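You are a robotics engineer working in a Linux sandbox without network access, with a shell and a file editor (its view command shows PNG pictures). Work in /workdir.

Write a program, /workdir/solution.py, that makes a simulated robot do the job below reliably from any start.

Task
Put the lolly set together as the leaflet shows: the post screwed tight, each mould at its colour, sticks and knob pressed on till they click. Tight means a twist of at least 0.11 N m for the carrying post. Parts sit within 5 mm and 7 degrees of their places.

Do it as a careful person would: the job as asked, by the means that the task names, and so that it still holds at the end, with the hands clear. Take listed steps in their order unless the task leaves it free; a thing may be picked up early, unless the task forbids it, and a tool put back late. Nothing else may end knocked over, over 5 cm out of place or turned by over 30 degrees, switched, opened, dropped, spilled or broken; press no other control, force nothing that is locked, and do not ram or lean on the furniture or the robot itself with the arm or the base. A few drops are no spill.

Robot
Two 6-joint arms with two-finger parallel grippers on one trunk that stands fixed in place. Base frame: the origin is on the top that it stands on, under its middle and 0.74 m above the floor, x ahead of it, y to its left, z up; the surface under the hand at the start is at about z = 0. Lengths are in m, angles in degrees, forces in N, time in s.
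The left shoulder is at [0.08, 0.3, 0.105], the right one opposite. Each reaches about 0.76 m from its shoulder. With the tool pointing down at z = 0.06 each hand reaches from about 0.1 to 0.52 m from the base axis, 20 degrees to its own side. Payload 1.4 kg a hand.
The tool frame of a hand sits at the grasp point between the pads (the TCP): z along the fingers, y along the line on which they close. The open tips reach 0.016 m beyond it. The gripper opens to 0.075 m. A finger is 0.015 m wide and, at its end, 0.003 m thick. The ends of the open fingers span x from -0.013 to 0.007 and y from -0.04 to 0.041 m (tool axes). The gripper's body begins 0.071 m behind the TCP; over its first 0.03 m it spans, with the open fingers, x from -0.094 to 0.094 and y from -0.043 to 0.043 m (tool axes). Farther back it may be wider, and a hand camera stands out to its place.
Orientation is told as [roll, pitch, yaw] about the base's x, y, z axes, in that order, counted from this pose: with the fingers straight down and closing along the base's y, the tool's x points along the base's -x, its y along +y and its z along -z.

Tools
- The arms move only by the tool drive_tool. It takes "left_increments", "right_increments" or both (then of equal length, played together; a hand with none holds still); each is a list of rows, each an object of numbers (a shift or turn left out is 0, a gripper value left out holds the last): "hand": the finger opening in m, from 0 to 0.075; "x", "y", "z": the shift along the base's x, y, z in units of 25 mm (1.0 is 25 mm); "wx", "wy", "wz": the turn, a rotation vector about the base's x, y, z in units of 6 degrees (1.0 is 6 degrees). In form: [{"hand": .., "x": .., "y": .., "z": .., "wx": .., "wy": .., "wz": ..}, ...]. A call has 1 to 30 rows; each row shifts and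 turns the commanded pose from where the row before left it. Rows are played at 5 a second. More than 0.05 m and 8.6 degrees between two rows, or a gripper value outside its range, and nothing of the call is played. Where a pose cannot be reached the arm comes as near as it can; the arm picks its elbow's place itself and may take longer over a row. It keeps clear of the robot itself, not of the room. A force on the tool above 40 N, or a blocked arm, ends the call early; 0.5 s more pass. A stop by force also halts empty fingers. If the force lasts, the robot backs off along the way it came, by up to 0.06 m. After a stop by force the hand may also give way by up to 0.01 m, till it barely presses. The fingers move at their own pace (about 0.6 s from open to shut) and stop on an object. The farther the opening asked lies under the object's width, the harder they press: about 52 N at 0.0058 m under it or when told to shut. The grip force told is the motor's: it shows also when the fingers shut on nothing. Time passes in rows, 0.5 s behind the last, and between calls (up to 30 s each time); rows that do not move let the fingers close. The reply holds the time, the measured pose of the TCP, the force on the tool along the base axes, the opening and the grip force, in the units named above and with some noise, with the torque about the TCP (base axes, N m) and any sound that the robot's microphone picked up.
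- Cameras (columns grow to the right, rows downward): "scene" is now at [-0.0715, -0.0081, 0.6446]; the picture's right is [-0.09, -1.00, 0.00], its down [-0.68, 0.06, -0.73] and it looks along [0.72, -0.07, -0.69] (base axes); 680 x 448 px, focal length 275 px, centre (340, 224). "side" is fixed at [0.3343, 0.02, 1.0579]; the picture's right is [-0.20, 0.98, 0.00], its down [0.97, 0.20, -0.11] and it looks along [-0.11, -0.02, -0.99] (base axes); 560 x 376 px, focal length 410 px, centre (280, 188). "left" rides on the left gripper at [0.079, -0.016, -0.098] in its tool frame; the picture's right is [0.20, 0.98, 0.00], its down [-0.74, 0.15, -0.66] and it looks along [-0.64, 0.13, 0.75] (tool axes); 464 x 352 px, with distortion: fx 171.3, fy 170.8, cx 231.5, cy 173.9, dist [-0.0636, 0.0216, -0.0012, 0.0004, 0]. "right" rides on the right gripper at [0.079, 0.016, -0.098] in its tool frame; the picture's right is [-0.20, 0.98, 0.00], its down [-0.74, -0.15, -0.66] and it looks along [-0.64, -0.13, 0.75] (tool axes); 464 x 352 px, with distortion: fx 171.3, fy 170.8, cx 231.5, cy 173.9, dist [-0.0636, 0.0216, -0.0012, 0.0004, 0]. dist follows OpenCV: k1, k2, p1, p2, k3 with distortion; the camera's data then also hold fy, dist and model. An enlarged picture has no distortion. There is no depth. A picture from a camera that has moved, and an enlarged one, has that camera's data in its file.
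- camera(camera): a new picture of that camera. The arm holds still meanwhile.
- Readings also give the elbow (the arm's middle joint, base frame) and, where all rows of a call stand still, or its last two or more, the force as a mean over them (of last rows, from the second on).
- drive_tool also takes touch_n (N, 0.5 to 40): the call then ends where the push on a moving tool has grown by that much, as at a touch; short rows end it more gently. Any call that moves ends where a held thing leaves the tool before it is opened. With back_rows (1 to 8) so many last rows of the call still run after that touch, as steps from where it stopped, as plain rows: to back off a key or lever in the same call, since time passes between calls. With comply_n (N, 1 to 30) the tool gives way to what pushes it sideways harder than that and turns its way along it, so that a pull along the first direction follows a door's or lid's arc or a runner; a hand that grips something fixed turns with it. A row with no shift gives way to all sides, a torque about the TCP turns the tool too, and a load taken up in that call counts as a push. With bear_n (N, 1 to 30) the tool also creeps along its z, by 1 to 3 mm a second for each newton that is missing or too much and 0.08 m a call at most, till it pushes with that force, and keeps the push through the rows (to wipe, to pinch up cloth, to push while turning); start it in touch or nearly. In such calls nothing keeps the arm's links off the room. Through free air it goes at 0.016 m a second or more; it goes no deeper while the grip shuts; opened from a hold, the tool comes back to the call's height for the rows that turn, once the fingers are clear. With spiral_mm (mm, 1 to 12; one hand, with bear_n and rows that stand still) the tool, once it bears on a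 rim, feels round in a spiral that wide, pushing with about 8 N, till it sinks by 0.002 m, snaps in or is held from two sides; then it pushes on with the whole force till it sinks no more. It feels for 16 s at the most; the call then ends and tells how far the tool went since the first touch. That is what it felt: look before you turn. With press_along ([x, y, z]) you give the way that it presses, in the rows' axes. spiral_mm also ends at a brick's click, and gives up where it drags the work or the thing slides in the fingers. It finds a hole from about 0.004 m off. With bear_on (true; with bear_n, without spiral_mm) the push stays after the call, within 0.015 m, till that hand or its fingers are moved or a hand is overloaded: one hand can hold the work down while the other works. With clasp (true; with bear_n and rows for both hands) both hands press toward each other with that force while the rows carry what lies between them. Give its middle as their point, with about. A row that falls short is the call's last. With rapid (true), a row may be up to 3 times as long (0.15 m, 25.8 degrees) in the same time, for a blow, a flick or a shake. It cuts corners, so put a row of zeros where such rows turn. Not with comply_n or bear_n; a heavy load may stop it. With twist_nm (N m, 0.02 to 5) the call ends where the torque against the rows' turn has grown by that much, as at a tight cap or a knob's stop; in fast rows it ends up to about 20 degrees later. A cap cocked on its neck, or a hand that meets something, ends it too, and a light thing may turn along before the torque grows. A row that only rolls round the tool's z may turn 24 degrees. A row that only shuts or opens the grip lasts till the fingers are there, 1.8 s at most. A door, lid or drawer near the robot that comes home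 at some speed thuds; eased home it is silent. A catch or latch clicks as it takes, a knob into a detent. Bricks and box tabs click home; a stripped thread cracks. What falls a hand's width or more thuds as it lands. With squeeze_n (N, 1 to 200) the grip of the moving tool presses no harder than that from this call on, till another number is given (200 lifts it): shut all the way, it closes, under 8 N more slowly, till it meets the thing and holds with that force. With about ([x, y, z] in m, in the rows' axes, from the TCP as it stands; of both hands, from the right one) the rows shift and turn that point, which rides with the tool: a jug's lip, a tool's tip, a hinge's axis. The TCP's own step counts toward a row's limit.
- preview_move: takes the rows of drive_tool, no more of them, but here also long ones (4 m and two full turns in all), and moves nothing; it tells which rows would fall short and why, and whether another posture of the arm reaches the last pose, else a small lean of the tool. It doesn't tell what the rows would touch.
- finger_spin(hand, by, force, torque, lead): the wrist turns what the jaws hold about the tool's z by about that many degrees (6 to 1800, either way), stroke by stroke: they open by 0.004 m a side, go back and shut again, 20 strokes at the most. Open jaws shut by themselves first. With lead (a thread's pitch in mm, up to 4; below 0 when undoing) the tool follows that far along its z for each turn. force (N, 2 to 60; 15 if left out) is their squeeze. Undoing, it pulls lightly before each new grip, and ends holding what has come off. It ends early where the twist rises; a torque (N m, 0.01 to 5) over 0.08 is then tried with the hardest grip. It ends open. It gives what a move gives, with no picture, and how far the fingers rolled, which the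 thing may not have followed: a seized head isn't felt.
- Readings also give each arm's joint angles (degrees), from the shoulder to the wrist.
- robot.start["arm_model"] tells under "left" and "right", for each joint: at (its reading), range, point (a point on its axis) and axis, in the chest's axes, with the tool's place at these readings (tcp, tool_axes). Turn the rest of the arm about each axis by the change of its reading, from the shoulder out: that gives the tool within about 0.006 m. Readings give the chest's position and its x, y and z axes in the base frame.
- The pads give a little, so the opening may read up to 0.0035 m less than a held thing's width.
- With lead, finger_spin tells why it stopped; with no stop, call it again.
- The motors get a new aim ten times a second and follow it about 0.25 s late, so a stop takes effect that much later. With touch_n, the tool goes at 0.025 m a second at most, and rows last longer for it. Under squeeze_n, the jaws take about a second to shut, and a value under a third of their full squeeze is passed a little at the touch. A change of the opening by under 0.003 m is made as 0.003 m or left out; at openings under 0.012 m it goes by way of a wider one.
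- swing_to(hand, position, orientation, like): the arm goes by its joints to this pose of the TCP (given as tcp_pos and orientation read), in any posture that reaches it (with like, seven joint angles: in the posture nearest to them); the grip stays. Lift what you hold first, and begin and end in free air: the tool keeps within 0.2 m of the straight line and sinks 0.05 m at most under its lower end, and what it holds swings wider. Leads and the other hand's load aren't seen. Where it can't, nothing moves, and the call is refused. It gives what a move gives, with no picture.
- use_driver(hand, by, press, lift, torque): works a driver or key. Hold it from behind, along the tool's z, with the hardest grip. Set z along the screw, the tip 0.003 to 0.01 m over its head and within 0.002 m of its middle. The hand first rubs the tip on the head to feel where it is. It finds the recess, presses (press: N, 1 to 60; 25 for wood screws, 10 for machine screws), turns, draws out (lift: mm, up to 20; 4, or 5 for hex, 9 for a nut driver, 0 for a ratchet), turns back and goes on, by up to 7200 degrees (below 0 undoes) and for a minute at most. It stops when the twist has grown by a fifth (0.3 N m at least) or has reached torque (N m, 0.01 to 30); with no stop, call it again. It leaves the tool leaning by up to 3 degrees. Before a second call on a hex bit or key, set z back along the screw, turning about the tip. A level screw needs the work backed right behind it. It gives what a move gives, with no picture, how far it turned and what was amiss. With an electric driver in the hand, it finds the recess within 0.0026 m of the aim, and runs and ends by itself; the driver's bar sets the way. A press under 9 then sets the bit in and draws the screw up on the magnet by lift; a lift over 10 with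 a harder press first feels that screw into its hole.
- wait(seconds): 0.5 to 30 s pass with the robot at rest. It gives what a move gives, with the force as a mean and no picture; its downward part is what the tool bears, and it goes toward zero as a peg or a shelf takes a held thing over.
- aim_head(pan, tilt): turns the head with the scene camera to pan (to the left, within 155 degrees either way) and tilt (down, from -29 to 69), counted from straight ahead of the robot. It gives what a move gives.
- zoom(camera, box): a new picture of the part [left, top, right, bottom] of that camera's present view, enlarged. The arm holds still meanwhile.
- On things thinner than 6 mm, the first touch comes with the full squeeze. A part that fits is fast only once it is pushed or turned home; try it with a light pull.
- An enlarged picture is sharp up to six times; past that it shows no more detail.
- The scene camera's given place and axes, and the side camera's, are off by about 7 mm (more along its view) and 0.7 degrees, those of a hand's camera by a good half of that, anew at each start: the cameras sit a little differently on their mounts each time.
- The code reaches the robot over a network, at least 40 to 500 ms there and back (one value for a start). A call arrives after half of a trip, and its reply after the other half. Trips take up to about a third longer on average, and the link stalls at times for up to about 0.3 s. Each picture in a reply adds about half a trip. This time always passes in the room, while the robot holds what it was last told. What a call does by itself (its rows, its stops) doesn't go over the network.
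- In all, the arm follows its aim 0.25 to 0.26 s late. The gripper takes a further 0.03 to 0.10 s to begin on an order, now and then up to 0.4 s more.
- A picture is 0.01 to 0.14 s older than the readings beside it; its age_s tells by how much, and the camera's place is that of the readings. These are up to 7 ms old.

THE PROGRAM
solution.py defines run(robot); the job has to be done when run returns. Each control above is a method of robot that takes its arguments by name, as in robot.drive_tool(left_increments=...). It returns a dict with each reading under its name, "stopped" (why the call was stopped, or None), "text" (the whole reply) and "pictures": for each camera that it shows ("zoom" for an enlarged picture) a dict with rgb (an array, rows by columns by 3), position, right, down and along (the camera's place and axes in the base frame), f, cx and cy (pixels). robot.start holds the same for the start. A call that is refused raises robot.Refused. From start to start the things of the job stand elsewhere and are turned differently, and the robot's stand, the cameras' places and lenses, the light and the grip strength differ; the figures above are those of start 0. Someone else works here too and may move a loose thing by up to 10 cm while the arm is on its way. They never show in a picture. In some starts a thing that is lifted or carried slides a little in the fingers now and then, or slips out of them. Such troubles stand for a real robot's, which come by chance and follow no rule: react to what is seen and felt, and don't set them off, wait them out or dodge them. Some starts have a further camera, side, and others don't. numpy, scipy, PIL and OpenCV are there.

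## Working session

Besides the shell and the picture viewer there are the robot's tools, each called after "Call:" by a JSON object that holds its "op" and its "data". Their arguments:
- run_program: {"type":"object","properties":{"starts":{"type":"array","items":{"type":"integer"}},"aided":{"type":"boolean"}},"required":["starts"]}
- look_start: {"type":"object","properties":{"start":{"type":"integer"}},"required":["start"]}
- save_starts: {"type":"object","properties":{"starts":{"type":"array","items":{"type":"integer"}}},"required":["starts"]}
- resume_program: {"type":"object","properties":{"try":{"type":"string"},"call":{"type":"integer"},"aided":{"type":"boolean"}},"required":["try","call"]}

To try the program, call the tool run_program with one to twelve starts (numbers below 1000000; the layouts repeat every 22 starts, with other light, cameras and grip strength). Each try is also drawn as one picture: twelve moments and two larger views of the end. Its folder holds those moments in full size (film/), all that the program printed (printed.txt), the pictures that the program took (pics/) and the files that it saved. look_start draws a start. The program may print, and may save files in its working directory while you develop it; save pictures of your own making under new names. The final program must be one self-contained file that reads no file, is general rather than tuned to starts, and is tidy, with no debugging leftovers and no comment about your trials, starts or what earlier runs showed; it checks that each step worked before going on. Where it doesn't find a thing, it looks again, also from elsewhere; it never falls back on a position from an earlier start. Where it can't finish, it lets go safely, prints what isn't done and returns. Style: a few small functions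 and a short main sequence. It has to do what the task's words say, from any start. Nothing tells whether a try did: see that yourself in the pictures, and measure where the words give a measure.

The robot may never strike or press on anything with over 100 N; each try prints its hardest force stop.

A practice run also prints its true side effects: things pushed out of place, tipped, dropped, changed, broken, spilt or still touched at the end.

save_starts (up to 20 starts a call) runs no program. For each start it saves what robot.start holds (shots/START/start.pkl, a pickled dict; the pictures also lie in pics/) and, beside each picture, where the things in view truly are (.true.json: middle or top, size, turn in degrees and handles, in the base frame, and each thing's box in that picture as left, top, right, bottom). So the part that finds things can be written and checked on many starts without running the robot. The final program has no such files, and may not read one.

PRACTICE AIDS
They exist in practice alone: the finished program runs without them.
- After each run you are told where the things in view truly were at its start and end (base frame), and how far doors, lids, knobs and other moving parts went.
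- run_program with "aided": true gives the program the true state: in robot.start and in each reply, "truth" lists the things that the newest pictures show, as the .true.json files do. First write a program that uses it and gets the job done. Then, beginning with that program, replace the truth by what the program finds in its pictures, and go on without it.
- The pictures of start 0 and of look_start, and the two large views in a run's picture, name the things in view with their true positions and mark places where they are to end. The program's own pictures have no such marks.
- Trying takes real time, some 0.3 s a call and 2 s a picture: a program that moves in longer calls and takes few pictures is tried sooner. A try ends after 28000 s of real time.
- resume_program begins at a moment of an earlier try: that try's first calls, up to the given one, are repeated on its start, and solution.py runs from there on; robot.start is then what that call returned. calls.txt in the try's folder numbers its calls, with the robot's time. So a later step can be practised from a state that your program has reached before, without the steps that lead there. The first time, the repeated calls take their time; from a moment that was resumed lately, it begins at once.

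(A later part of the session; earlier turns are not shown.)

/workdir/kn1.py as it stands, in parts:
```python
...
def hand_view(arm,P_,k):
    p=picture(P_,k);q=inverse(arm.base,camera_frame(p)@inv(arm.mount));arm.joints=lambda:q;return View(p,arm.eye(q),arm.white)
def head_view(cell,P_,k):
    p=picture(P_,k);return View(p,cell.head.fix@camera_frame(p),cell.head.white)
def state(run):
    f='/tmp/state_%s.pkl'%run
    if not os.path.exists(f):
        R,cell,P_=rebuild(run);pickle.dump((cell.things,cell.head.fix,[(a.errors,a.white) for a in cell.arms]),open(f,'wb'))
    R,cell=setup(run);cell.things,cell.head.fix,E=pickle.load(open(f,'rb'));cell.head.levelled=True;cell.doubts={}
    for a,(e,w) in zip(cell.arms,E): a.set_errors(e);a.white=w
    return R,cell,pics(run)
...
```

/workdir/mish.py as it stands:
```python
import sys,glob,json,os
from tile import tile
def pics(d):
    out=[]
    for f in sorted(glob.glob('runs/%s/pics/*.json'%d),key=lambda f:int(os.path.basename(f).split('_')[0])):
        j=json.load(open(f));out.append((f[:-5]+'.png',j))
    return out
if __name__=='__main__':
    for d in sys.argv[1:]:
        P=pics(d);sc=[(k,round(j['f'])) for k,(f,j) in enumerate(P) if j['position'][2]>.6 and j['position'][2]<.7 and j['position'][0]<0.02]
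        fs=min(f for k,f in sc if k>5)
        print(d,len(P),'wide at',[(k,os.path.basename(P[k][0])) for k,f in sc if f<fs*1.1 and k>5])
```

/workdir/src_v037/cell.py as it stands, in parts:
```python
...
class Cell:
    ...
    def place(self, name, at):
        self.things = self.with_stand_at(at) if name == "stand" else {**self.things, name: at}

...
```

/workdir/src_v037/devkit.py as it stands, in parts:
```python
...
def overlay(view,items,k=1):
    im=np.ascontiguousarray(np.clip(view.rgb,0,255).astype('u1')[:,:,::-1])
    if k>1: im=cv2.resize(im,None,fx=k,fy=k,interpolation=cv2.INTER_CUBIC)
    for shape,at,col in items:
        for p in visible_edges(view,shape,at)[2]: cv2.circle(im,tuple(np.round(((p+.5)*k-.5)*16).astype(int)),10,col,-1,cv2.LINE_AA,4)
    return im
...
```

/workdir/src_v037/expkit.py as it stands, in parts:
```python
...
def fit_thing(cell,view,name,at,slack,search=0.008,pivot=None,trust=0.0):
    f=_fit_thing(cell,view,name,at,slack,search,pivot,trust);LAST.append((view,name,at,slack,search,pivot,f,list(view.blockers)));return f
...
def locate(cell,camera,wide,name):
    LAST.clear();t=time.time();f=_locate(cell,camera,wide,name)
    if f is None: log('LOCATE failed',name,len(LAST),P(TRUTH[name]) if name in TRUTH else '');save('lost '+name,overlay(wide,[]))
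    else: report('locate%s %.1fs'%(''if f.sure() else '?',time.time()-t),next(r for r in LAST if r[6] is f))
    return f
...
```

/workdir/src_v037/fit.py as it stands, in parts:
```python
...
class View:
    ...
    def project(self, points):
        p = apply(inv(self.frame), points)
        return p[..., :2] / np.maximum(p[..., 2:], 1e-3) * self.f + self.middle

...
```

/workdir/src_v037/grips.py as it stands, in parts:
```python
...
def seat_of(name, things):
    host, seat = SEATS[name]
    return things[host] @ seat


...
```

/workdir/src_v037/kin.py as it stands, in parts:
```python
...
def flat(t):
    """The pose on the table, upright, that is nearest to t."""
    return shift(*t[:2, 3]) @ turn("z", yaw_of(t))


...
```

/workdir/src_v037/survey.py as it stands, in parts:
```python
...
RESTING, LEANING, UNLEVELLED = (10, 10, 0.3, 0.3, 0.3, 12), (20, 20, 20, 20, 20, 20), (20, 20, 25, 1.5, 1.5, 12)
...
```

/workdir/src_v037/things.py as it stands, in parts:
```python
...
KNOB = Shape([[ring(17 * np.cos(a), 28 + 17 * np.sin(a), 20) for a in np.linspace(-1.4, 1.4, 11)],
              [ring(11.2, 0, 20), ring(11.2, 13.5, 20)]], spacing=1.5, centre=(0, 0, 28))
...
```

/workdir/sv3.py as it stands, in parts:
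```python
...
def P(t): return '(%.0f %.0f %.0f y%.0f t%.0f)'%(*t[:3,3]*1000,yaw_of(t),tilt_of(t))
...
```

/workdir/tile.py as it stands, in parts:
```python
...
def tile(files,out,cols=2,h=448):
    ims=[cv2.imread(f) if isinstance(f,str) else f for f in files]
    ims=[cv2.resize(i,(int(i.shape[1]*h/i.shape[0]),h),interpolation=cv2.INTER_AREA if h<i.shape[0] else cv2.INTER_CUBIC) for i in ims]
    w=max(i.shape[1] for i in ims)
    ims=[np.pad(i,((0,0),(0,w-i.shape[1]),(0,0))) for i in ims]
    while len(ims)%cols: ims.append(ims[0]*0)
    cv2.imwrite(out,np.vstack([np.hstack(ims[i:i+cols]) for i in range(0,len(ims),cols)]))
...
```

```bash
cd /workdir; cat src/survey.py; cat kn2.py | head -30; cat sv3.py | head -70
```

```text
# ---------------------------------------------------------------- finding the things

TABLE = box((0.08, 0.5), (-0.48, 0.44), (0, 0.1))
YAWS = [turn("z", yaw) for yaw in range(0, 360, 15)]
KNOB_RESTS = KINDS["knob"].rests[:1] + [yaw @ KINDS["knob"].rests[1] for yaw in YAWS]
# How far off a guess may be: for a thing at rest, for one that leans, and in a camera that is not yet set right.
RESTING, LEANING, UNLEVELLED = (10, 10, 0.3, 0.3, 0.3, 12), (20, 20, 20, 20, 20, 20), (20, 20, 25, 1.5, 1.5, 12)


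class Head:
    """The scene camera, which stays as it is aimed."""

    def __init__(self, robot):
        self.robot, self.fix, self.white, self.levelled = robot, np.eye(4), 1.0, False
        robot.aim_head(pan=0, tilt=55)
        self.lens = robot.camera(camera="scene")["pictures"]["scene"]
        self.white = white_of(self.look(TABLE, 0).rgb)

    def look(self, points, border=0.15):
        box_ = zoom_box(self.lens, self.fix @ camera_frame(self.lens), points, border)
        picture = self.robot.zoom(camera="scene", box=box_)["pictures"]["zoom"]
        return View(picture, self.fix @ camera_frame(picture), self.white)

    def level_on(self, stand):
        """Set the camera's frame right so that the stand lies flat on the table, and give the stand's pose."""
        seen = fit([self.look(apply(stand, STAND.corners))], STAND, "white", stand, UNLEVELLED).at
        self.fix, self.levelled = flat(seen) @ inv(seen) @ self.fix, True
        return flat(seen)


def on_table(points):
    return (np.abs(points[..., :2] - (0.235, 0)) < (0.285, 0.54)).all(-1)


def stand_guesses(view):
    """Poses at which the deck's pattern of pockets shows, with the labels' colours the right way round."""
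    x, y = np.meshgrid(np.arange(-116, 117, 2), np.arange(-76, 77, 2), indexing="ij")
    holes = sum((np.abs(x - a) < 22) & (np.abs(y - b) < 13) for a, b in POCKETS.values())
    pattern = ((np.abs(x) < 110) & (np.abs(y) < 70) & (holes == 0)).astype(np.float32)
    x, y = np.meshgrid(*[np.arange(-0.36, 0.36, 0.002)] * 2, indexing="ij")
    found = []
    for yaw in range(0, 180, 4):
        frame = shift(0.3) @ turn("z", yaw)
        top = sample(view.likeness("white"), view.project(apply(frame, np.dstack([x, y, 0 * x + DECK / 1000]))))
        _, score, _, (j, i) = cv2.minMaxLoc(cv2.matchTemplate(top, pattern - pattern.mean(), cv2.TM_CCOEFF))
        found.append((score, frame @ shift(x[i, j] + 0.116, y[i, j] + 0.076)))

    def labelled(at):
        spots = {colour: box(a + np.arange(-12, 13, 6), b * 61 / ROW + np.arange(-4, 5, 2), [DECK]) / 1000
                 for colour, (a, b) in POCKETS.items()}
        return sum(sample(view.likeness(colour), view.project(apply(at, points))[None]).mean()
                   for colour, points in spots.items())

    return [max(at, at @ turn("z", 180), key=labelled) for _, at in sorted(found, key=lambda item: -item[0])[:3]]


def silhouette(view, shape, at, corner, size):
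    """The pixels, in a square of the view, of what shows of a shape above the rack that it may hang in."""
    mask = np.zeros((size, size), np.uint8)
    for piece in shape.pieces[:2] if shape is STICK and tilt_of(at) < 20 else shape.pieces:
        outline = cv2.convexHull(np.round((view.project(apply(at, piece)) - corner) * 8).astype(np.int32))
        cv2.fillConvexPoly(mask, outline, 1, shift=3)
    return mask


def centred(view, pixel, shape, at):
    """The pose, shifted on its level till the shape's middle is seen at the pixel."""
    middle = apply(at, shape.centre)
    return pose(view.on_level(pixel, middle[2]) - middle) @ at


def laid(view, pixel, shape, rest, things):
    """The same for a pose of rest, on the highest top that is seen there, or on the table."""
    tops = [(SHAPES[name], inv(things[name])) for name in RACKS + ["stand"] if name in things]
    for level in (0.064, 0.034, 0.014):
        at = centred(view, pixel, shape, raised(rest, level))
        spot = [*apply(at, shape.centre)[:2], level]
        if any(abs(top.distance(apply(to_top, [spot]))[0]) < 0.002 for top, to_top in tops):
            return at
    return centred(view, pixel, shape, rest)


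def coloured_guesses(view, name, things):
    """Poses at which a part covers a patch of its colour that no other thing explains, the best covers first."""
    kind, found, coloured = kind_of(name), [], (view.likeness(COLOURS[name]) > 0.5).astype(np.uint8)
    for other, at in things.items():
        if other != name and COLOURS[other] == COLOURS[name]:
            taken = silhouette(view, SHAPES[other], at, 0, view.size[0])[:view.size[1]]
            coloured[cv2.dilate(taken, np.ones((3, 3))) > 0] = 0
    count, labels, stats, middles = cv2.connectedComponentsWithStats(coloured)
    for k in range(1, count):
        place = view.on_level(middles[k], 0.04)
        scale = view.f / np.linalg.norm(place - view.frame[:3, 3])
        if not on_table(place) or not 3.5e-4 < stats[k, cv2.CC_STAT_AREA] / scale ** 2 < 0.012:
            continue
        size = int(3 * kind.shape.radius * scale)
        corner = np.round(middles[k] - size / 2).astype(int)
        patch = np.pad(labels == k, size)[corner[1] + size:corner[1] + 2 * size, corner[0] + size:corner[0] + 2 * size]
        rests = [laid(view, middles[k], kind.shape, rest, things) for rest in kind.rests]
        for rest in rests + [shift(z=kind.slots[0][2, 3])] * (kind.rack not in things):
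            for yaw in YAWS[:len(YAWS) // 2 if rest[2, 2] ** 2 > 0.99 else None]:
                at = centred(view, middles[k], kind.shape, yaw @ rest)
                off = np.argwhere(silhouette(view, kind.shape, at, corner, size)).mean(0)[::-1] + corner - middles[k]
                at = centred(view, middles[k] - off, kind.shape, at)
                mask = silhouette(view, kind.shape, at, corner, size) > 0
                found.append(((mask & patch).sum() / (mask | patch).sum(), at))
    return [at for _, at in sorted(found, key=lambda item: -item[0])]


def knob_guesses(view, things):
    """Poses at which the knob's ball fills a pale, even disc that has an edge all round."""
    pixels = np.stack(np.meshgrid(*[np.arange(0, size, 2.0) for size in view.size]), -1)
    places, pale = view.on_level(pixels, 0.05), view.likeness("white")
    radius = 0.017 * view.f / np.maximum(apply(inv(view.frame), places)[..., 2:], 0.1)
    core, inner, outer = (np.array([sample(pale, pixels + radius * spoke) for spoke in ring(size, 0, 16)[:, :2]])
                          for size in (0.35, 0.6, 1.3))
    uneven = 0.75 * np.abs(np.diff(inner, 2, axis=0)).mean(0) + 0.45 * np.abs(core - inner).mean(0)
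    score = np.percentile(np.abs(inner - outer), 15, axis=0) + 0.3 * core.min(0) - uneven
    score = (score * on_table(places) * (core.mean(0) > 0.3)).astype(np.float32)
    peaks = (score > 0) & (score == cv2.dilate(score, np.ones((9, 9))))
    return [laid(view, pixel, KNOB, rest, things) for pixel in pixels[peaks][np.argsort(-score[peaks])[:3]]
            for rest in KNOB_RESTS[::2]]


def by_its_neck(cell, view, found, poses):
    """The knob's ball looks the same however it lies, so give the fit that explains the most edges beside it."""
    def evidence(other):
        return 2.5 * other.count - 1.5 * other.shown + 4 * (tilt_of(other.at) < 15) + 2 * (other is found)

    others = [fit_thing(cell, view, "knob", at, (2, 2, 1, 4, 4, 4), 0.003, trust=0.3) for at in poses]
    return max([found] + others, key=evidence)


def rack_guesses(things, rack):
    """Poses at which the parts that stand upright are in the rack's slots, as many of them as may be."""
    parts = [(at[:2, 3] @ (1, 1j), np.array([slot[:2, 3] @ (1, 1j) for slot in kind_of(name).slots]))
             for name, at in things.items()
             if name in SEATS and kind_of(name).rack == rack and abs(at[2, 3] - kind_of(name).slots[0][2, 3]) < 0.008]
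    ranked, guesses = [], []
    for (a, first), (b, second) in itertools.combinations(parts, 2):
        for s, t in itertools.product(first, second):
            if s != t and abs(abs(a - b) - abs(s - t)) < 0.012:
                spin = np.exp(1j * np.angle((b - a) / (t - s)))
                middle = (a + b - spin * (s + t)) / 2
                misses = sum(min(0.02, np.abs(middle + spin * slots - spot).min()) for spot, slots in parts)
                ranked.append((misses, shift(middle.real, middle.imag) @ turn("z", np.angle(spin, deg=True))))
    ranked.sort(key=lambda item: item[0])
    for misses, at in ranked:
        new = all(np.abs(at - other)[:2].dot((0.1, 0, 0, 1)).max() > 0.015 for other in guesses)
        if new and misses < ranked[0][0] + 0.012:
            guesses.append(at)
    return guesses


def guesses_for(cell, view, name):
    """The places made for a thing, and the poses at which the view seems to show it."""
    things = cell.things
    if name not in SEATS:
        steps = box(*[np.arange(-0.09, 0.1, 0.03)] * 2, [0]) if name in things else []
        around = [shift(*step) @ things[name] for step in steps]
        return [], (stand_guesses(view) if name == "stand" else rack_guesses(things, name)) + around
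    places = cell.slots(name) + ([seat_of(name, things)] if SEATS[name][0] in things else [])
    guesses = knob_guesses(view, things) if name == "knob" else coloured_guesses(view, name, things)

    def over_a_hole(at):
        offsets = [(at - place)[:3, 3] for place in places]
        return tilt_of(at) < 30 and any(np.hypot(x, y) < 0.02 and z > 0.004 for x, y, z in offsets)

    return places, [at for at in guesses if not over_a_hole(at)][:None if name == "knob" else 10]


def fit_thing(cell, view, name, at, slack, search=0.008, pivot=None, trust=0.0):
    """Fit a thing in a view, leaving out what the other things and the robot hide of it."""
    view.blockers = in_the_way(cell.bodies(name, at), view.frame[:3, 3], SHAPES[name], at)
    pivot = pose(apply(at, SHAPES[name].centre)) if pivot is None else pivot
    return fit([view], SHAPES[name], COLOURS[name], at, slack, pivot, search, trust=trust)


def in_the_way(bodies, eye, shape, at):
    """Those of the bodies that may hide a part of the shape from the eye."""
    sight = apply(at, shape.centre) - eye
    near = []
    for other, place in bodies:
        middle = apply(place, other.centre) - eye
        share = np.clip(middle @ sight / (sight @ sight), 0, 1)
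        if np.linalg.norm(middle - share * sight) < other.radius + share * shape.radius:
            close = other.distance(apply(inv(place), [eye]))[0] < 0.04
            if not (close and other is CAMERA):
                near.append((other, place, 0.0015 if other in (FINGER, PALM) else 0.003 * close))
    return near


def apart(a, b, shape):
    return np.linalg.norm(apply(a, shape.centre) - apply(b, shape.centre))


def locate(cell, camera, wide, name):
    """Search a wide view for a thing and check the best guesses in close ones. Gives the best fit, or None."""
    shape, (places, guesses) = SHAPES[name], guesses_for(cell, wide, name)
    usual = RESTING if cell.head.levelled else UNLEVELLED

    def ranked(view, poses, slack, search):
        fits = [fit_thing(cell, view, name, at, slack, search) for at in poses]
        for found in fits:
            found.bonus = 0.1 * any(np.abs((found.at - place)[:3, 3] / (2, 2, 1)).max() < 0.003 for place in places)
        fits = [found for found in fits if apply(found.at, shape.corners)[:, 2].min() > -0.006 or name == "stand"]
        return sorted(fits, key=Fit.merit, reverse=True)

    rough, checked = ranked(wide, places + guesses, usual, 0.008 if name in SEATS else 0.02), []
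    rough.sort(key=lambda found: not (found.bonus and found.share > 0.35))
    for _ in range(3):
        if not rough or any(found.sure() for found in checked):
            break
        near = [found.at for found in rough if apart(found.at, rough[0].at, shape) < 0.05][:8]
        rough = [found for found in rough if apart(found.at, rough[0].at, shape) >= 0.05]
        close = camera.look(apply(near[0], shape.corners), 0.3 if name in SEATS else 0.1)
        fits = ranked(close, near, usual, 0.005)
        if name in SEATS and not any(found.sure() for found in fits):
            fits = sorted(fits + ranked(close, near, LEANING, 0.008), key=Fit.merit, reverse=True)
        if name == "knob" and fits and not fits[0].bonus:
            ball = close.project(apply(fits[0].at, KNOB.centre))
            poses = [laid(close, ball, KNOB, rest, cell.things) for rest in KNOB_RESTS]
            fits = [by_its_neck(cell, close, fits[0], poses)]
        checked += [found for found in fits if found.share > 0.5 and found.count > (25 if name in SEATS else 110)]
    return max(checked, key=Fit.merit, default=None)


def look_around(cell, name, best=None):
    """Search for a thing with the hands' cameras, first where it seems to be, and give its pose."""
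    likely = [cell.things[name]] if name in cell.things else guesses_for(cell, cell.head.look(TABLE, 0), name)[1][:1]
    spots = [at[:2, 3] for at in likely]
    spots += [(x, y * side) for side in (-1, 1) for x, y in ((0.3, 0.3), (0.3, 0.05), (0.15, 0.15), (0.15, 0.42))]
    for k, spot in enumerate(spots):
        arm, centre = cell.arms[int(spot[1] < 0)], np.r_[spot, 0.03]
        for q in [] if arm.holds else viewpoints(arm, cell.room(arm), centre, 3 if k < len(likely) else 1):
            travel(cell, arm, q)
            arm.settle(arm.tool(q), 0.004)
            found = locate(cell, arm, arm.look(centre + box(*[(-0.15, 0.15)] * 2, [0])), name)
            best = max(filter(None, (best, found)), key=Fit.merit, default=None)
            if best and best.sure():
                return best.at
    if best is None:
        raise Trouble("the %s is nowhere to be seen" % name)
    return best.at


def still_there(cell, view, name):
    at = cell.things[name]
    found = fit_thing(cell, view, name, at, (3, 3, 1, 1, 1, 3), 0.0)
    return found.hidden() or found.share > 0.4 and apart(found.at, at, SHAPES[name]) < 0.004


def follow_stand(cell):
    """Note where the stand has slid to, as the scene camera shows it. False if it is not near where it was."""
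    at = cell.things["stand"]
    view = cell.head.look(apply(at, STAND.corners))
    found = first_good(fit_thing(cell, view, "stand", at, RESTING, search) for search in (0.0, 0.015, 0.03))
    if found.share > 0.65 and found.count > 60:
        cell.place("stand", flat(found.at))
        return True
    return found.shown < 60


def find_stand(cell):
    if "stand" in cell.things and follow_stand(cell):
        return
    found = locate(cell, cell.head, cell.head.look(TABLE, 0), "stand")
    at = found.at if found else look_around(cell, "stand")
    if not cell.head.levelled:
        at = cell.head.level_on(at)
    if any(name.endswith("mould") for name in cell.seated) and at[:3, 0] @ cell.things["stand"][:3, 0] < 0:
        at = at @ turn("z", 180)
    cell.place("stand", flat(at))


def find_counter(view):
    """The counter begins where the table's colour ends on the right."""
    x, y = np.meshgrid(np.arange(0.14, 0.6, 0.004), np.arange(0.36, -0.56, -0.002), indexing="ij")
    rgb = sample(view.rgb, view.project(np.dstack([x, y, 0 * x])))
    tint = rgb / (rgb.sum(2, keepdims=True) + 1)
    some = tint[:90:3, :360:6].reshape(-1, 3)
    table = some[np.argmax((cdist(some, some) < 0.01).sum(1))]
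    unlike = np.percentile(np.linalg.norm(tint - table, axis=2), 8, axis=0)
    return shift(y=y[0, 3 + np.argmax((unlike[6:] - unlike[:-6]) * (y[0, 3:-3] < -0.37))])


def find_racks(cell, wide, racks, parts):
    """Find racks by the parts that stand in their slots, and keep those parts' places as first guesses."""
    for name in parts:
        if kind_of(name).copies == 2 and kind_of(name).rack in racks:
            others = {other: at for other, at in cell.things.items() if other not in RACKS}
            for at in coloured_guesses(wide, name, others)[:1]:
                cell.things[name] = fit_thing(cell, wide, name, at, RESTING).at
    for name in racks:
        cell.note_found(name, locate(cell, cell.head, wide, name))
    for name in [name for name in parts if name in cell.things]:
        at = cell.things.pop(name)
        cell.things.update({name: slot for slot in cell.slots(name) if apart(slot, at, SHAPES[name]) < 0.015})


def survey(cell):
    """Park the arms and bring the places of all things up to date, as far as the scene camera shows them."""
    for arm in cell.arms:
        park(cell, arm)
    find_stand(cell)
    if cell.seated:
        close = cell.head.look(apply(cell.things["stand"], box((-0.11, 0.11), (-0.07, 0.07), (0, 0.2))), 0)
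        cell.seated = [name for name in cell.seated if name not in cell.doubts and still_there(cell, close, name)]
    wide, before = cell.head.look(TABLE, 0), cell.things
    if "counter" not in before:
        before["counter"] = find_counter(wide)
    lost = [name for name in RACKS + ORDER if name not in cell.seated and not cell.holder(name)
            and (name in cell.doubts or not still_there(cell, wide, name))]
    parts = [name for name in lost if name in SEATS]
    cell.things = {name: at for name, at in before.items() if name not in parts}
    find_racks(cell, wide, [name for name in lost if name in RACKS], parts)
    for name in parts:
        cell.note_found(name, locate(cell, cell.head, wide, name))
    for name in [name for name in parts if name in cell.doubts and len(parts) > 1]:
        cell.note_found(name, locate(cell, cell.head, wide, name))
    cell.things = {**before, **cell.things}
from kn1 import *
R,cell,P_=state('036_start291');arm=cell.arms[1]
cell.things['post']=seat_of('post',cell.things);cell.seated=['post'];del cell.things['knob']
class Cam:
    def __init__(s,v): s.v=v
    def look(s,*a): return s.v
wide=hand_view(arm,P_,89);close=hand_view(arm,P_,90)
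f=locate(cell,Cam(close),wide,'knob');print(P(f.at),f.share,f.count,apply(f.at,(0,0,.028)))
places,G=guesses_for(cell,wide,'knob');print(len(G))
F=[fit_thing(cell,wide,'knob',at,RESTING,.008) for at in G]
F=[x for x in F if apart(x.at,f.at,KNOB)<.05];F.sort(key=Fit.merit,reverse=True)
ims=[]
for x in F:
    y=fit_thing(cell,close,'knob',x.at,RESTING,.005);print(P(x.at),'%.2f %d'%(x.share,x.count),'->',P(y.at),'%.2f %d'%(y.share,y.count))
up=shift(.385,-.335,.034)
for k in (90,91,92):
    v=hand_view(arm,P_,k);a=fit_thing(cell,v,'knob',up,(9,9,.3,.3,.3,1),.02,trust=.3);b=fit_thing(cell,v,'knob',f.at,(5,5,1.5,1.5,1.5,6),.012,trust=.3);up=a.at
    print(k,'up',P(a.at),'%.2f %d'%(a.share,a.count),'found',P(b.at),'%.2f %d'%(b.share,b.count))
    ims.append(overlay(v,[(KNOB,a.at,(0,255,0)),(KNOB,b.at,(0,0,255))]))
tile(ims,'/tmp/m1.png',3,450)
from replay import *
g=lib('kin','fit','things','arm','room','grips','cell','survey','calibrate','plan','skills','main');globals().update(g)
src=open('src/devkit.py').read();exec(src[src.index('def true_name'):src.index('def note_truth')])
def P(t): return '(%.0f %.0f %.0f y%.0f t%.0f)'%(*t[:3,3]*1000,yaw_of(t),tilt_of(t))
def setup(run):
    R=Replay(run);cell=Cell(R)
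    for a in cell.arms:
        a.aim=a.park;a.joints=(lambda a=a:a.park)
    cell.head=Head(R);return R,cell
def truth_of(st):
    T={}
    for k in (st%22,st%22+22):
        try: T.update({true_name(n):true_pose(t) for n,t in truth(k).items() if true_name(n) in SHAPES})
        except FileNotFoundError: pass
    return T
def overlay(view,items):
    im=np.ascontiguousarray(np.clip(view.rgb,0,255).astype('u1')[:,:,::-1])
    for shape,at,col in items:
        for p in visible_edges(view,shape,at)[2]: cv2.circle(im,tuple(np.round(p*16).astype(int)),14,col,-1,cv2.LINE_AA,4)
    return im
def check(run):
    R,cell=setup(run);t=time.time();survey(cell);T=truth_of(R.st);c=lambda n,at:apply(at,SHAPES[n].centre)
    off={n:(c(n,cell.things[n])-c(n,T[n]))*1000 for n in T if n in cell.things};med=np.median(list(off.values()),0)
    bad=['%s %s %s'%(n,(off[n]-med).round().astype(int),P(cell.things[n])) for n in off if np.abs(off[n]-med).max()>(6.5 if n!='low rack' else 8) or abs(abs(tilt_of(cell.things[n])-90)-abs(tilt_of(T[n])-90))>25]
    print(run,'%.0fs'%(time.time()-t),R.n,'off',med.round(),'MISSING',[n for n in RACKS+ORDER if n not in cell.things],'BAD',bad,'DOUBT',{n:f and round(f.share,2) for n,f in cell.doubts.items()},flush=True)
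    w=cell.head.look(TABLE,0);w.blockers=[]
    cv2.imwrite(f'/tmp/sv_{run}.jpg',overlay(w,[(SHAPES[n],at,(0,0,255)) for n,at in cell.things.items() if n!='counter']))
    pickle.dump((cell.things,cell.head.fix),open(f'/tmp/sv_{run}.pkl','wb'))
if __name__=='__main__':
    for r in (sys.argv[1:] or RUNS): check(r)
```

```bash
cd /workdir; cat > kn10.py <<'EOF'
from kn1 import *
run='037_start302'
R,cell,P_=state(run);arm=cell.arms[1]
cell.things['post']=seat_of('post',cell.things);cell.seated=['post']
print({n:P(at) for n,at in cell.things.items()})
class Cam:
    def __init__(s,v): s.v=v
    def look(s,*a): return s.v
for k in range(58,92): print(k,P_[k][0].split('/')[-1],np.round(P_[k][1]['position'],3),P_[k][1]['f'])
arm.joints=lambda:arm.park
k0=cell.things.pop('knob')
f=locate(cell,Cam(head_view(cell,P_,69)),head_view(cell,P_,68),'knob')
print(f and (P(f.at),f.share,f.count))
ims=[overlay(head_view(cell,P_,69),[(KNOB,f.at,(0,0,255))])]
cell.things['knob']=f.at
for k in (70,76,83,89):
    v=hand_view(arm,P_,k);row=[]
    for search in (0.012,0):
        g=fit_thing(cell,v,'knob',f.at,(5,5,1.5,1.5,1.5,6),search,trust=.3)
        print(k,search,P(g.at),'%.2f %d %d'%(g.share,g.count,g.shown))
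        row.append((KNOB,g.at,(0,0,255) if search else (0,255,0)))
    ims.append(overlay(v,row+[(KNOB,f.at,(255,0,0))]))
tile(ims,'/tmp/m1.png',3,450)
EOF
python kn10.py
```

```text
left 12 [ 0.3  0.3 -0.5  1.8  0.1  0.1  0.   0.   0.3 -1.3 -3.3 -4.8  5.8  0.3
  0.1  0.1 -3.  -3.1 -2.6  0.2 -0.6]
right 12 [ 0.7  0.2  0.4 -0.6  0.9  4.4  0.   0.   0.3 -0.9  4.9  0.7 -4.1  0.
  0.1  0.1 -5.2 -5.4 -0.5  0.1 -0.9]
{'stand': '(326 -9 0 y-148 t0)', 'counter': '(0 -444 0 y0 t0)', 'low rack': '(351 243 -0 y-90 t0)', 'tall rack': '(354 -260 -0 y-94 t0)', 'orange mould': '(312 169 5 y-90 t0)', 'red mould': '(391 243 5 y-90 t0)', 'yellow stick': '(274 -181 64 y-92 t0)', 'orange stick': '(345 -334 64 y-92 t0)', 'red stick': '(265 -329 64 y-93 t0)', 'purple mould': '(311 317 5 y-91 t0)', 'blue mould': '(392 169 5 y-90 t0)', 'green mould': '(311 243 5 y-90 t0)', 'purple stick': '(354 -186 64 y-93 t0)', 'blue stick': '(270 -255 64 y-93 t0)', 'green stick': '(349 -260 64 y-93 t0)', 'post': '(326 -9 34 y-148 t0)', 'knob': '(435 -220 34 y-96 t0)', 'yellow mould': '(391 317 5 y-91 t0)'}
58 171_zoom.png [ 0.263 -0.094  0.24 ] 326.3
59 175_zoom.png [ 0.266 -0.092  0.251] 361.9
60 179_zoom.png [ 0.266 -0.092  0.202] 283.4
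61 328_zoom.png [ 0.25  -0.074  0.252] 367.1
62 329_zoom.png [ 0.25  -0.074  0.252] 203.4
63 334_zoom.png [ 0.347 -0.293  0.131] 668.8
64 339_zoom.png [-0.083  0.     0.628] 1080.9
65 340_zoom.png [-0.083  0.     0.628] 913.6
66 341_zoom.png [-0.083  0.     0.628] 388.9
67 342_zoom.png [-0.083  0.     0.628] 1848.9
68 343_zoom.png [-0.083  0.     0.628] 1848.9
69 344_zoom.png [-0.083  0.     0.628] 1848.9
70 347_zoom.png [ 0.316 -0.218  0.161] 725.8
71 351_zoom.png [-0.083  0.     0.628] 1080.9
72 352_zoom.png [-0.083  0.     0.628] 913.6
73 353_zoom.png [-0.083  0.     0.628] 388.9
74 354_zoom.png [-0.083  0.     0.628] 1848.9
75 355_zoom.png [-0.083  0.     0.628] 1848.9
76 359_zoom.png [ 0.314 -0.22   0.162] 727.3
77 363_zoom.png [-0.083  0.     0.628] 1080.9
78 364_zoom.png [-0.083  0.     0.628] 913.6
79 365_zoom.png [-0.083  0.     0.628] 388.9
80 366_zoom.png [-0.083  0.     0.628] 1848.9
81 367_zoom.png [-0.083  0.     0.628] 1848.9
82 368_zoom.png [-0.083  0.     0.628] 1848.9
83 371_zoom.png [ 0.309 -0.251  0.162] 717.7
84 376_zoom.png [-0.083  0.     0.628] 1080.9
85 377_zoom.png [-0.083  0.     0.628] 913.6
86 378_zoom.png [-0.083  0.     0.628] 388.9
87 379_zoom.png [-0.083  0.     0.628] 1848.9
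88 380_zoom.png [-0.083  0.     0.628] 1865.2
89 383_zoom.png [ 0.335 -0.183  0.162] 732.7
90 387_zoom.png [-0.083  0.     0.628] 1080.9
91 388_zoom.png [-0.083  0.     0.628] 913.6
NoneTraceback (most recent call last):
  File "/workdir/kn10.py", line 14, in <module>
    ims=[overlay(head_view(cell,P_,69),[(KNOB,f.at,(0,0,255))])]
                                              ^^^^
AttributeError: 'NoneType' object has no attribute 'at'
```

```bash
cd /workdir; cat > kn10.py <<'EOF'
from kn1 import *
run='037_start302'
R,cell,P_=state(run);arm=cell.arms[1]
cell.things['post']=seat_of('post',cell.things);cell.seated=['post']
class Cam:
    def __init__(s,v): s.v=v
    def look(s,*a): return s.v
arm.joints=lambda:arm.park
k0=cell.things.pop('knob');ims=[]
for w,cs,k in ((66,(67,68,69),70),(73,(74,75),76),(79,(80,81,82),83),(86,(87,88),89)):
    arm.joints=lambda:arm.park;cell.things.pop('knob',0)
    class C2:
        it=iter(cs)
        def look(s,*a): s.last=head_view(cell,P_,next(s.it,cs[-1]));return s.last
    c=C2();f=locate(cell,c,head_view(cell,P_,w),'knob')
    print(w,f and (P(f.at),'%.2f %d'%(f.share,f.count)))
    ims.append(overlay(c.last,[(KNOB,f.at,(0,0,255))]))
    cell.things['knob']=f.at
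    v=hand_view(arm,P_,k);row=[]
    for search in (0.012,0):
        g=fit_thing(cell,v,'knob',f.at,(5,5,1.5,1.5,1.5,6),search,trust=.3)
        print('   ',k,search,P(g.at),'%.2f %d %d'%(g.share,g.count,g.shown))
        row.append((KNOB,g.at,(0,0,255) if search else (0,255,0)))
    ims.append(overlay(v,row+[(KNOB,f.at,(255,0,0))]))
tile(ims,'/tmp/m1.png',4,400)
EOF
python kn10.py; grep -n "^COLOURS" -A4 src/things.py; grep -n "def likeness" -A28 src/*.py
```

```text
66 None
56:COLOURS = {"stand": "white", "post": "teal", "knob": None, "low rack": None, "tall rack": None, "counter": None}
57-for _colour in POCKETS:
58-    SHAPES[_colour + " mould"], SHAPES[_colour + " stick"] = MOULD, STICK
59-    COLOURS[_colour + " mould"] = COLOURS[_colour + " stick"] = _colour
src/fit.py:114:    def likeness(self, colour):
src/fit.py-115-        if colour not in self.maps:
src/fit.py-116-            self.maps[colour] = likeness(self.rgb, colour).astype(np.float32)
src/fit.py-117-        return self.maps[colour]
src/fit.py-118-
src/fit.py-119-
src/fit.py-120-def sample(image, pixels):
src/fit.py-121-    p = pixels.astype(np.float32)
src/fit.py-122-    return cv2.remap(image, p[..., 0], p[..., 1], cv2.INTER_LINEAR, borderMode=cv2.BORDER_REPLICATE)
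src/fit.py-123-
src/fit.py-124-
src/fit.py-125-def visible_edges(view, shape, at):
src/fit.py-126-    """Points of the shape's outline that the view shows: index, place, pixel, outward direction and worth.
src/fit.py-127-
src/fit.py-128-    Those on an edge that is seen end on crowd together, and are worth little."""
src/fit.py-129-    eye = apply(inv(at), view.frame[:3, 3])
src/fit.py-130-    to_eye = eye - shape.points
src/fit.py-131-    front, back = (shape.first * to_eye).sum(1) > 0, (shape.second * to_eye).sum(1) > 0
src/fit.py-132-    index = np.flatnonzero(np.where(shape.drawn, front, front != back))
src/fit.py-133-    local = shape.points[index]
src/fit.py-134-    points = apply(at, local)
src/fit.py-135-    pixels = view.project(points)
src/fit.py-136-    keep = ((pixels > 3) & (pixels < view.size - 4)).all(1)
src/fit.py-137-    beside = local + unit(shape.outward[index]) * 2e-4
src/fit.py-138-    behind = eye + (beside - eye) * np.where(shape.drawn[index], 0.995, 3.0)[:, None]
src/fit.py-139-    keep &= ~shape.hides(eye, behind, 0.0)
src/fit.py-140-    for other, place, grow in view.blockers:
src/fit.py-141-        to_other = inv(place)
src/fit.py-142-        keep &= ~other.hides(apply(to_other, view.frame[:3, 3]), apply(to_other, points), grow)
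--
src/things.py:36:def likeness(rgb, colour):
src/things.py-37-    """How much each pixel of a white-balanced picture looks like the colour, from 0 to 1."""
src/things.py-38-    hue, saturation, value = cv2.split(cv2.cvtColor(rgb, cv2.COLOR_RGB2HSV))
src/things.py-39-    if colour == "white":
src/things.py-40-        low = rgb.min(2)
src/things.py-41-        return np.clip(low / np.percentile(low, 98), 0, 1) ** 2
src/things.py-42-    middle, width, least = HUES[colour]
src/things.py-43-    return (np.clip(2.5 - 2 * np.abs(wrap(hue - middle)) / width, 0, 1)
src/things.py-44-            * np.clip(0.5 + (saturation - least) / 0.2, 0, 1) * np.clip((value - 12) / 15, 0, 1))
src/things.py-45-
src/things.py-46-
src/things.py-47-def white_of(rgb):
src/things.py-48-    """The colour cast of a picture, from the brightest pixels that are not clipped."""
src/things.py-49-    pixels = rgb.reshape(-1, 3).astype(np.float32)
src/things.py-50-    pixels = pixels[pixels.max(1) < 250]
src/things.py-51-    white = pixels[pixels.min(1) >= np.percentile(pixels.min(1), 94)].mean(0)
src/things.py-52-    return white / white.mean()
src/things.py-53-
src/things.py-54-
src/things.py-55-SHAPES = {"stand": STAND, "post": POST, "knob": KNOB, "low rack": LOW_RACK, "tall rack": TALL_RACK, "counter": COUNTER}
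src/things.py-56-COLOURS = {"stand": "white", "post": "teal", "knob": None, "low rack": None, "tall rack": None, "counter": None}
src/things.py-57-for _colour in POCKETS:
src/things.py-58-    SHAPES[_colour + " mould"], SHAPES[_colour + " stick"] = MOULD, STICK
src/things.py-59-    COLOURS[_colour + " mould"] = COLOURS[_colour + " stick"] = _colourTraceback (most recent call last):
  File "/workdir/kn10.py", line 17, in <module>
    ims.append(overlay(c.last,[(KNOB,f.at,(0,0,255))]))
                                     ^^^^
AttributeError: 'NoneType' object has no attribute 'at'
```

View /tmp/m1.png

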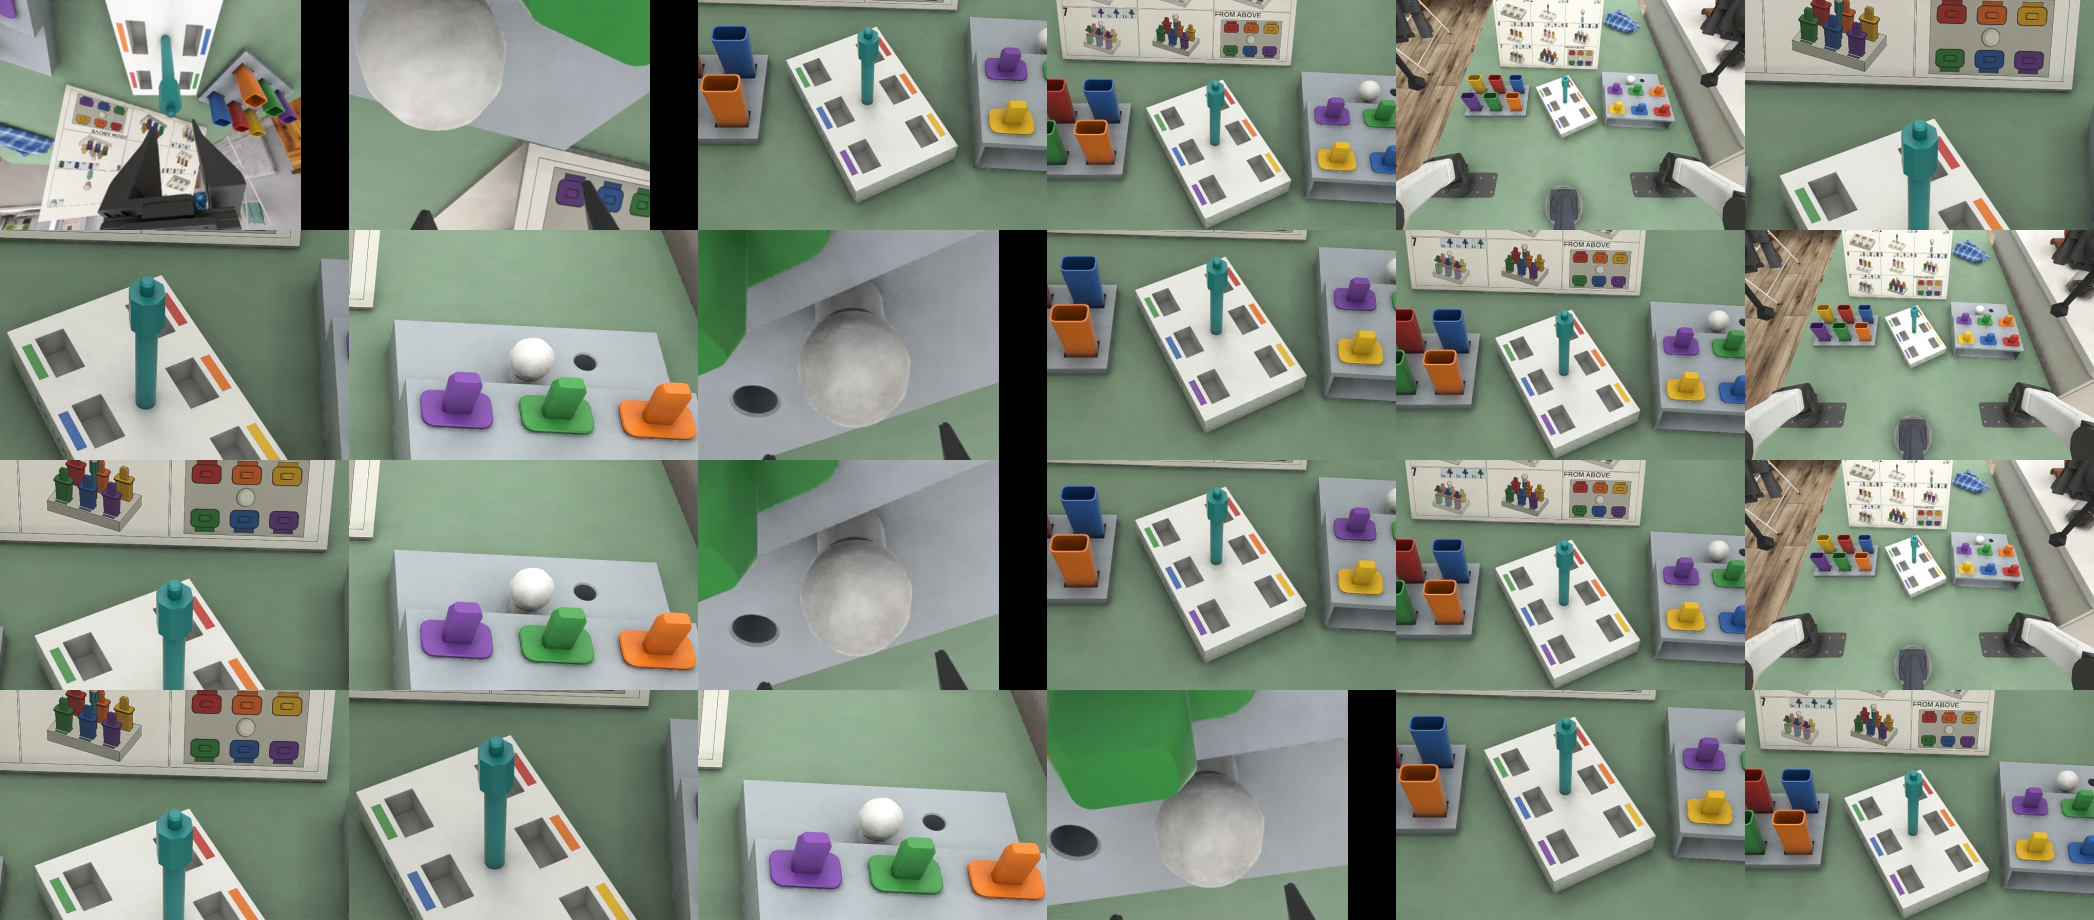

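```bash
cd /workdir; cat > kn10.py <<'EOF'
from kn1 import *
run='037_start302'
R,cell,P_=state(run);arm=cell.arms[1]
cell.things['post']=seat_of('post',cell.things);cell.seated=['post']
arm.joints=lambda:arm.park
cell.place('stand',flat(fit_thing(cell,head_view(cell,P_,64),'stand',cell.things['stand'],RESTING,.03).at))
k0=cell.things.pop('knob');ims=[]
for w,cs,k in ((66,(67,68,69),70),(73,(74,75),76),(79,(80,81,82),83),(86,(87,88),89)):
    arm.joints=lambda:arm.park;cell.things.pop('knob',0)
    class C2:
        def look(s,pts,*a):
            s.last=min((head_view(cell,P_,c) for c in cs),key=lambda v:np.linalg.norm(v.project(pts.mean(0))-v.size/2));return s.last
    c=C2();f=locate(cell,c,head_view(cell,P_,w),'knob')
    print(w,f and (P(f.at),'%.2f %d'%(f.share,f.count)))
    ims.append(overlay(c.last,[(KNOB,f.at,(0,0,255))]))
    cell.things['knob']=f.at
    v=hand_view(arm,P_,k);row=[]
    for search in (0.012,0):
        g=fit_thing(cell,v,'knob',f.at,(5,5,1.5,1.5,1.5,6),search,trust=.3)
        print('   ',k,search,P(g.at),'%.2f %d %d'%(g.share,g.count,g.shown))
        row.append((KNOB,g.at,(0,0,255) if search else (0,255,0)))
    ims.append(overlay(v,row+[(KNOB,f.at,(255,0,0))]))
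tile(ims,'/tmp/m1.png',4,400)
EOF
rm /tmp/m1.png; python kn10.py
```

```text
66 ('(390 -252 45 y74 t77)', '0.90 76')
    70 0.012 (394 -250 46 y71 t78) 0.38 34 89
    70 0 (394 -250 46 y69 t78) 0.48 43 89
73 ('(390 -252 45 y75 t78)', '0.92 79')
    76 0.012 (394 -249 46 y72 t78) 0.35 31 89
    76 0 (391 -252 46 y74 t78) 0.36 30 84
79 ('(390 -252 45 y75 t78)', '0.93 77')
    83 0.012 (394 -249 46 y76 t78) 0.43 35 81
    83 0 (392 -253 45 y80 t78) 0.43 33 77
86 ('(392 -247 45 y63 t78)', '0.94 79')
    89 0.012 (399 -253 47 y63 t78) 0.15 16 107
    89 0 (393 -246 45 y56 t78) 0.28 27 94
```

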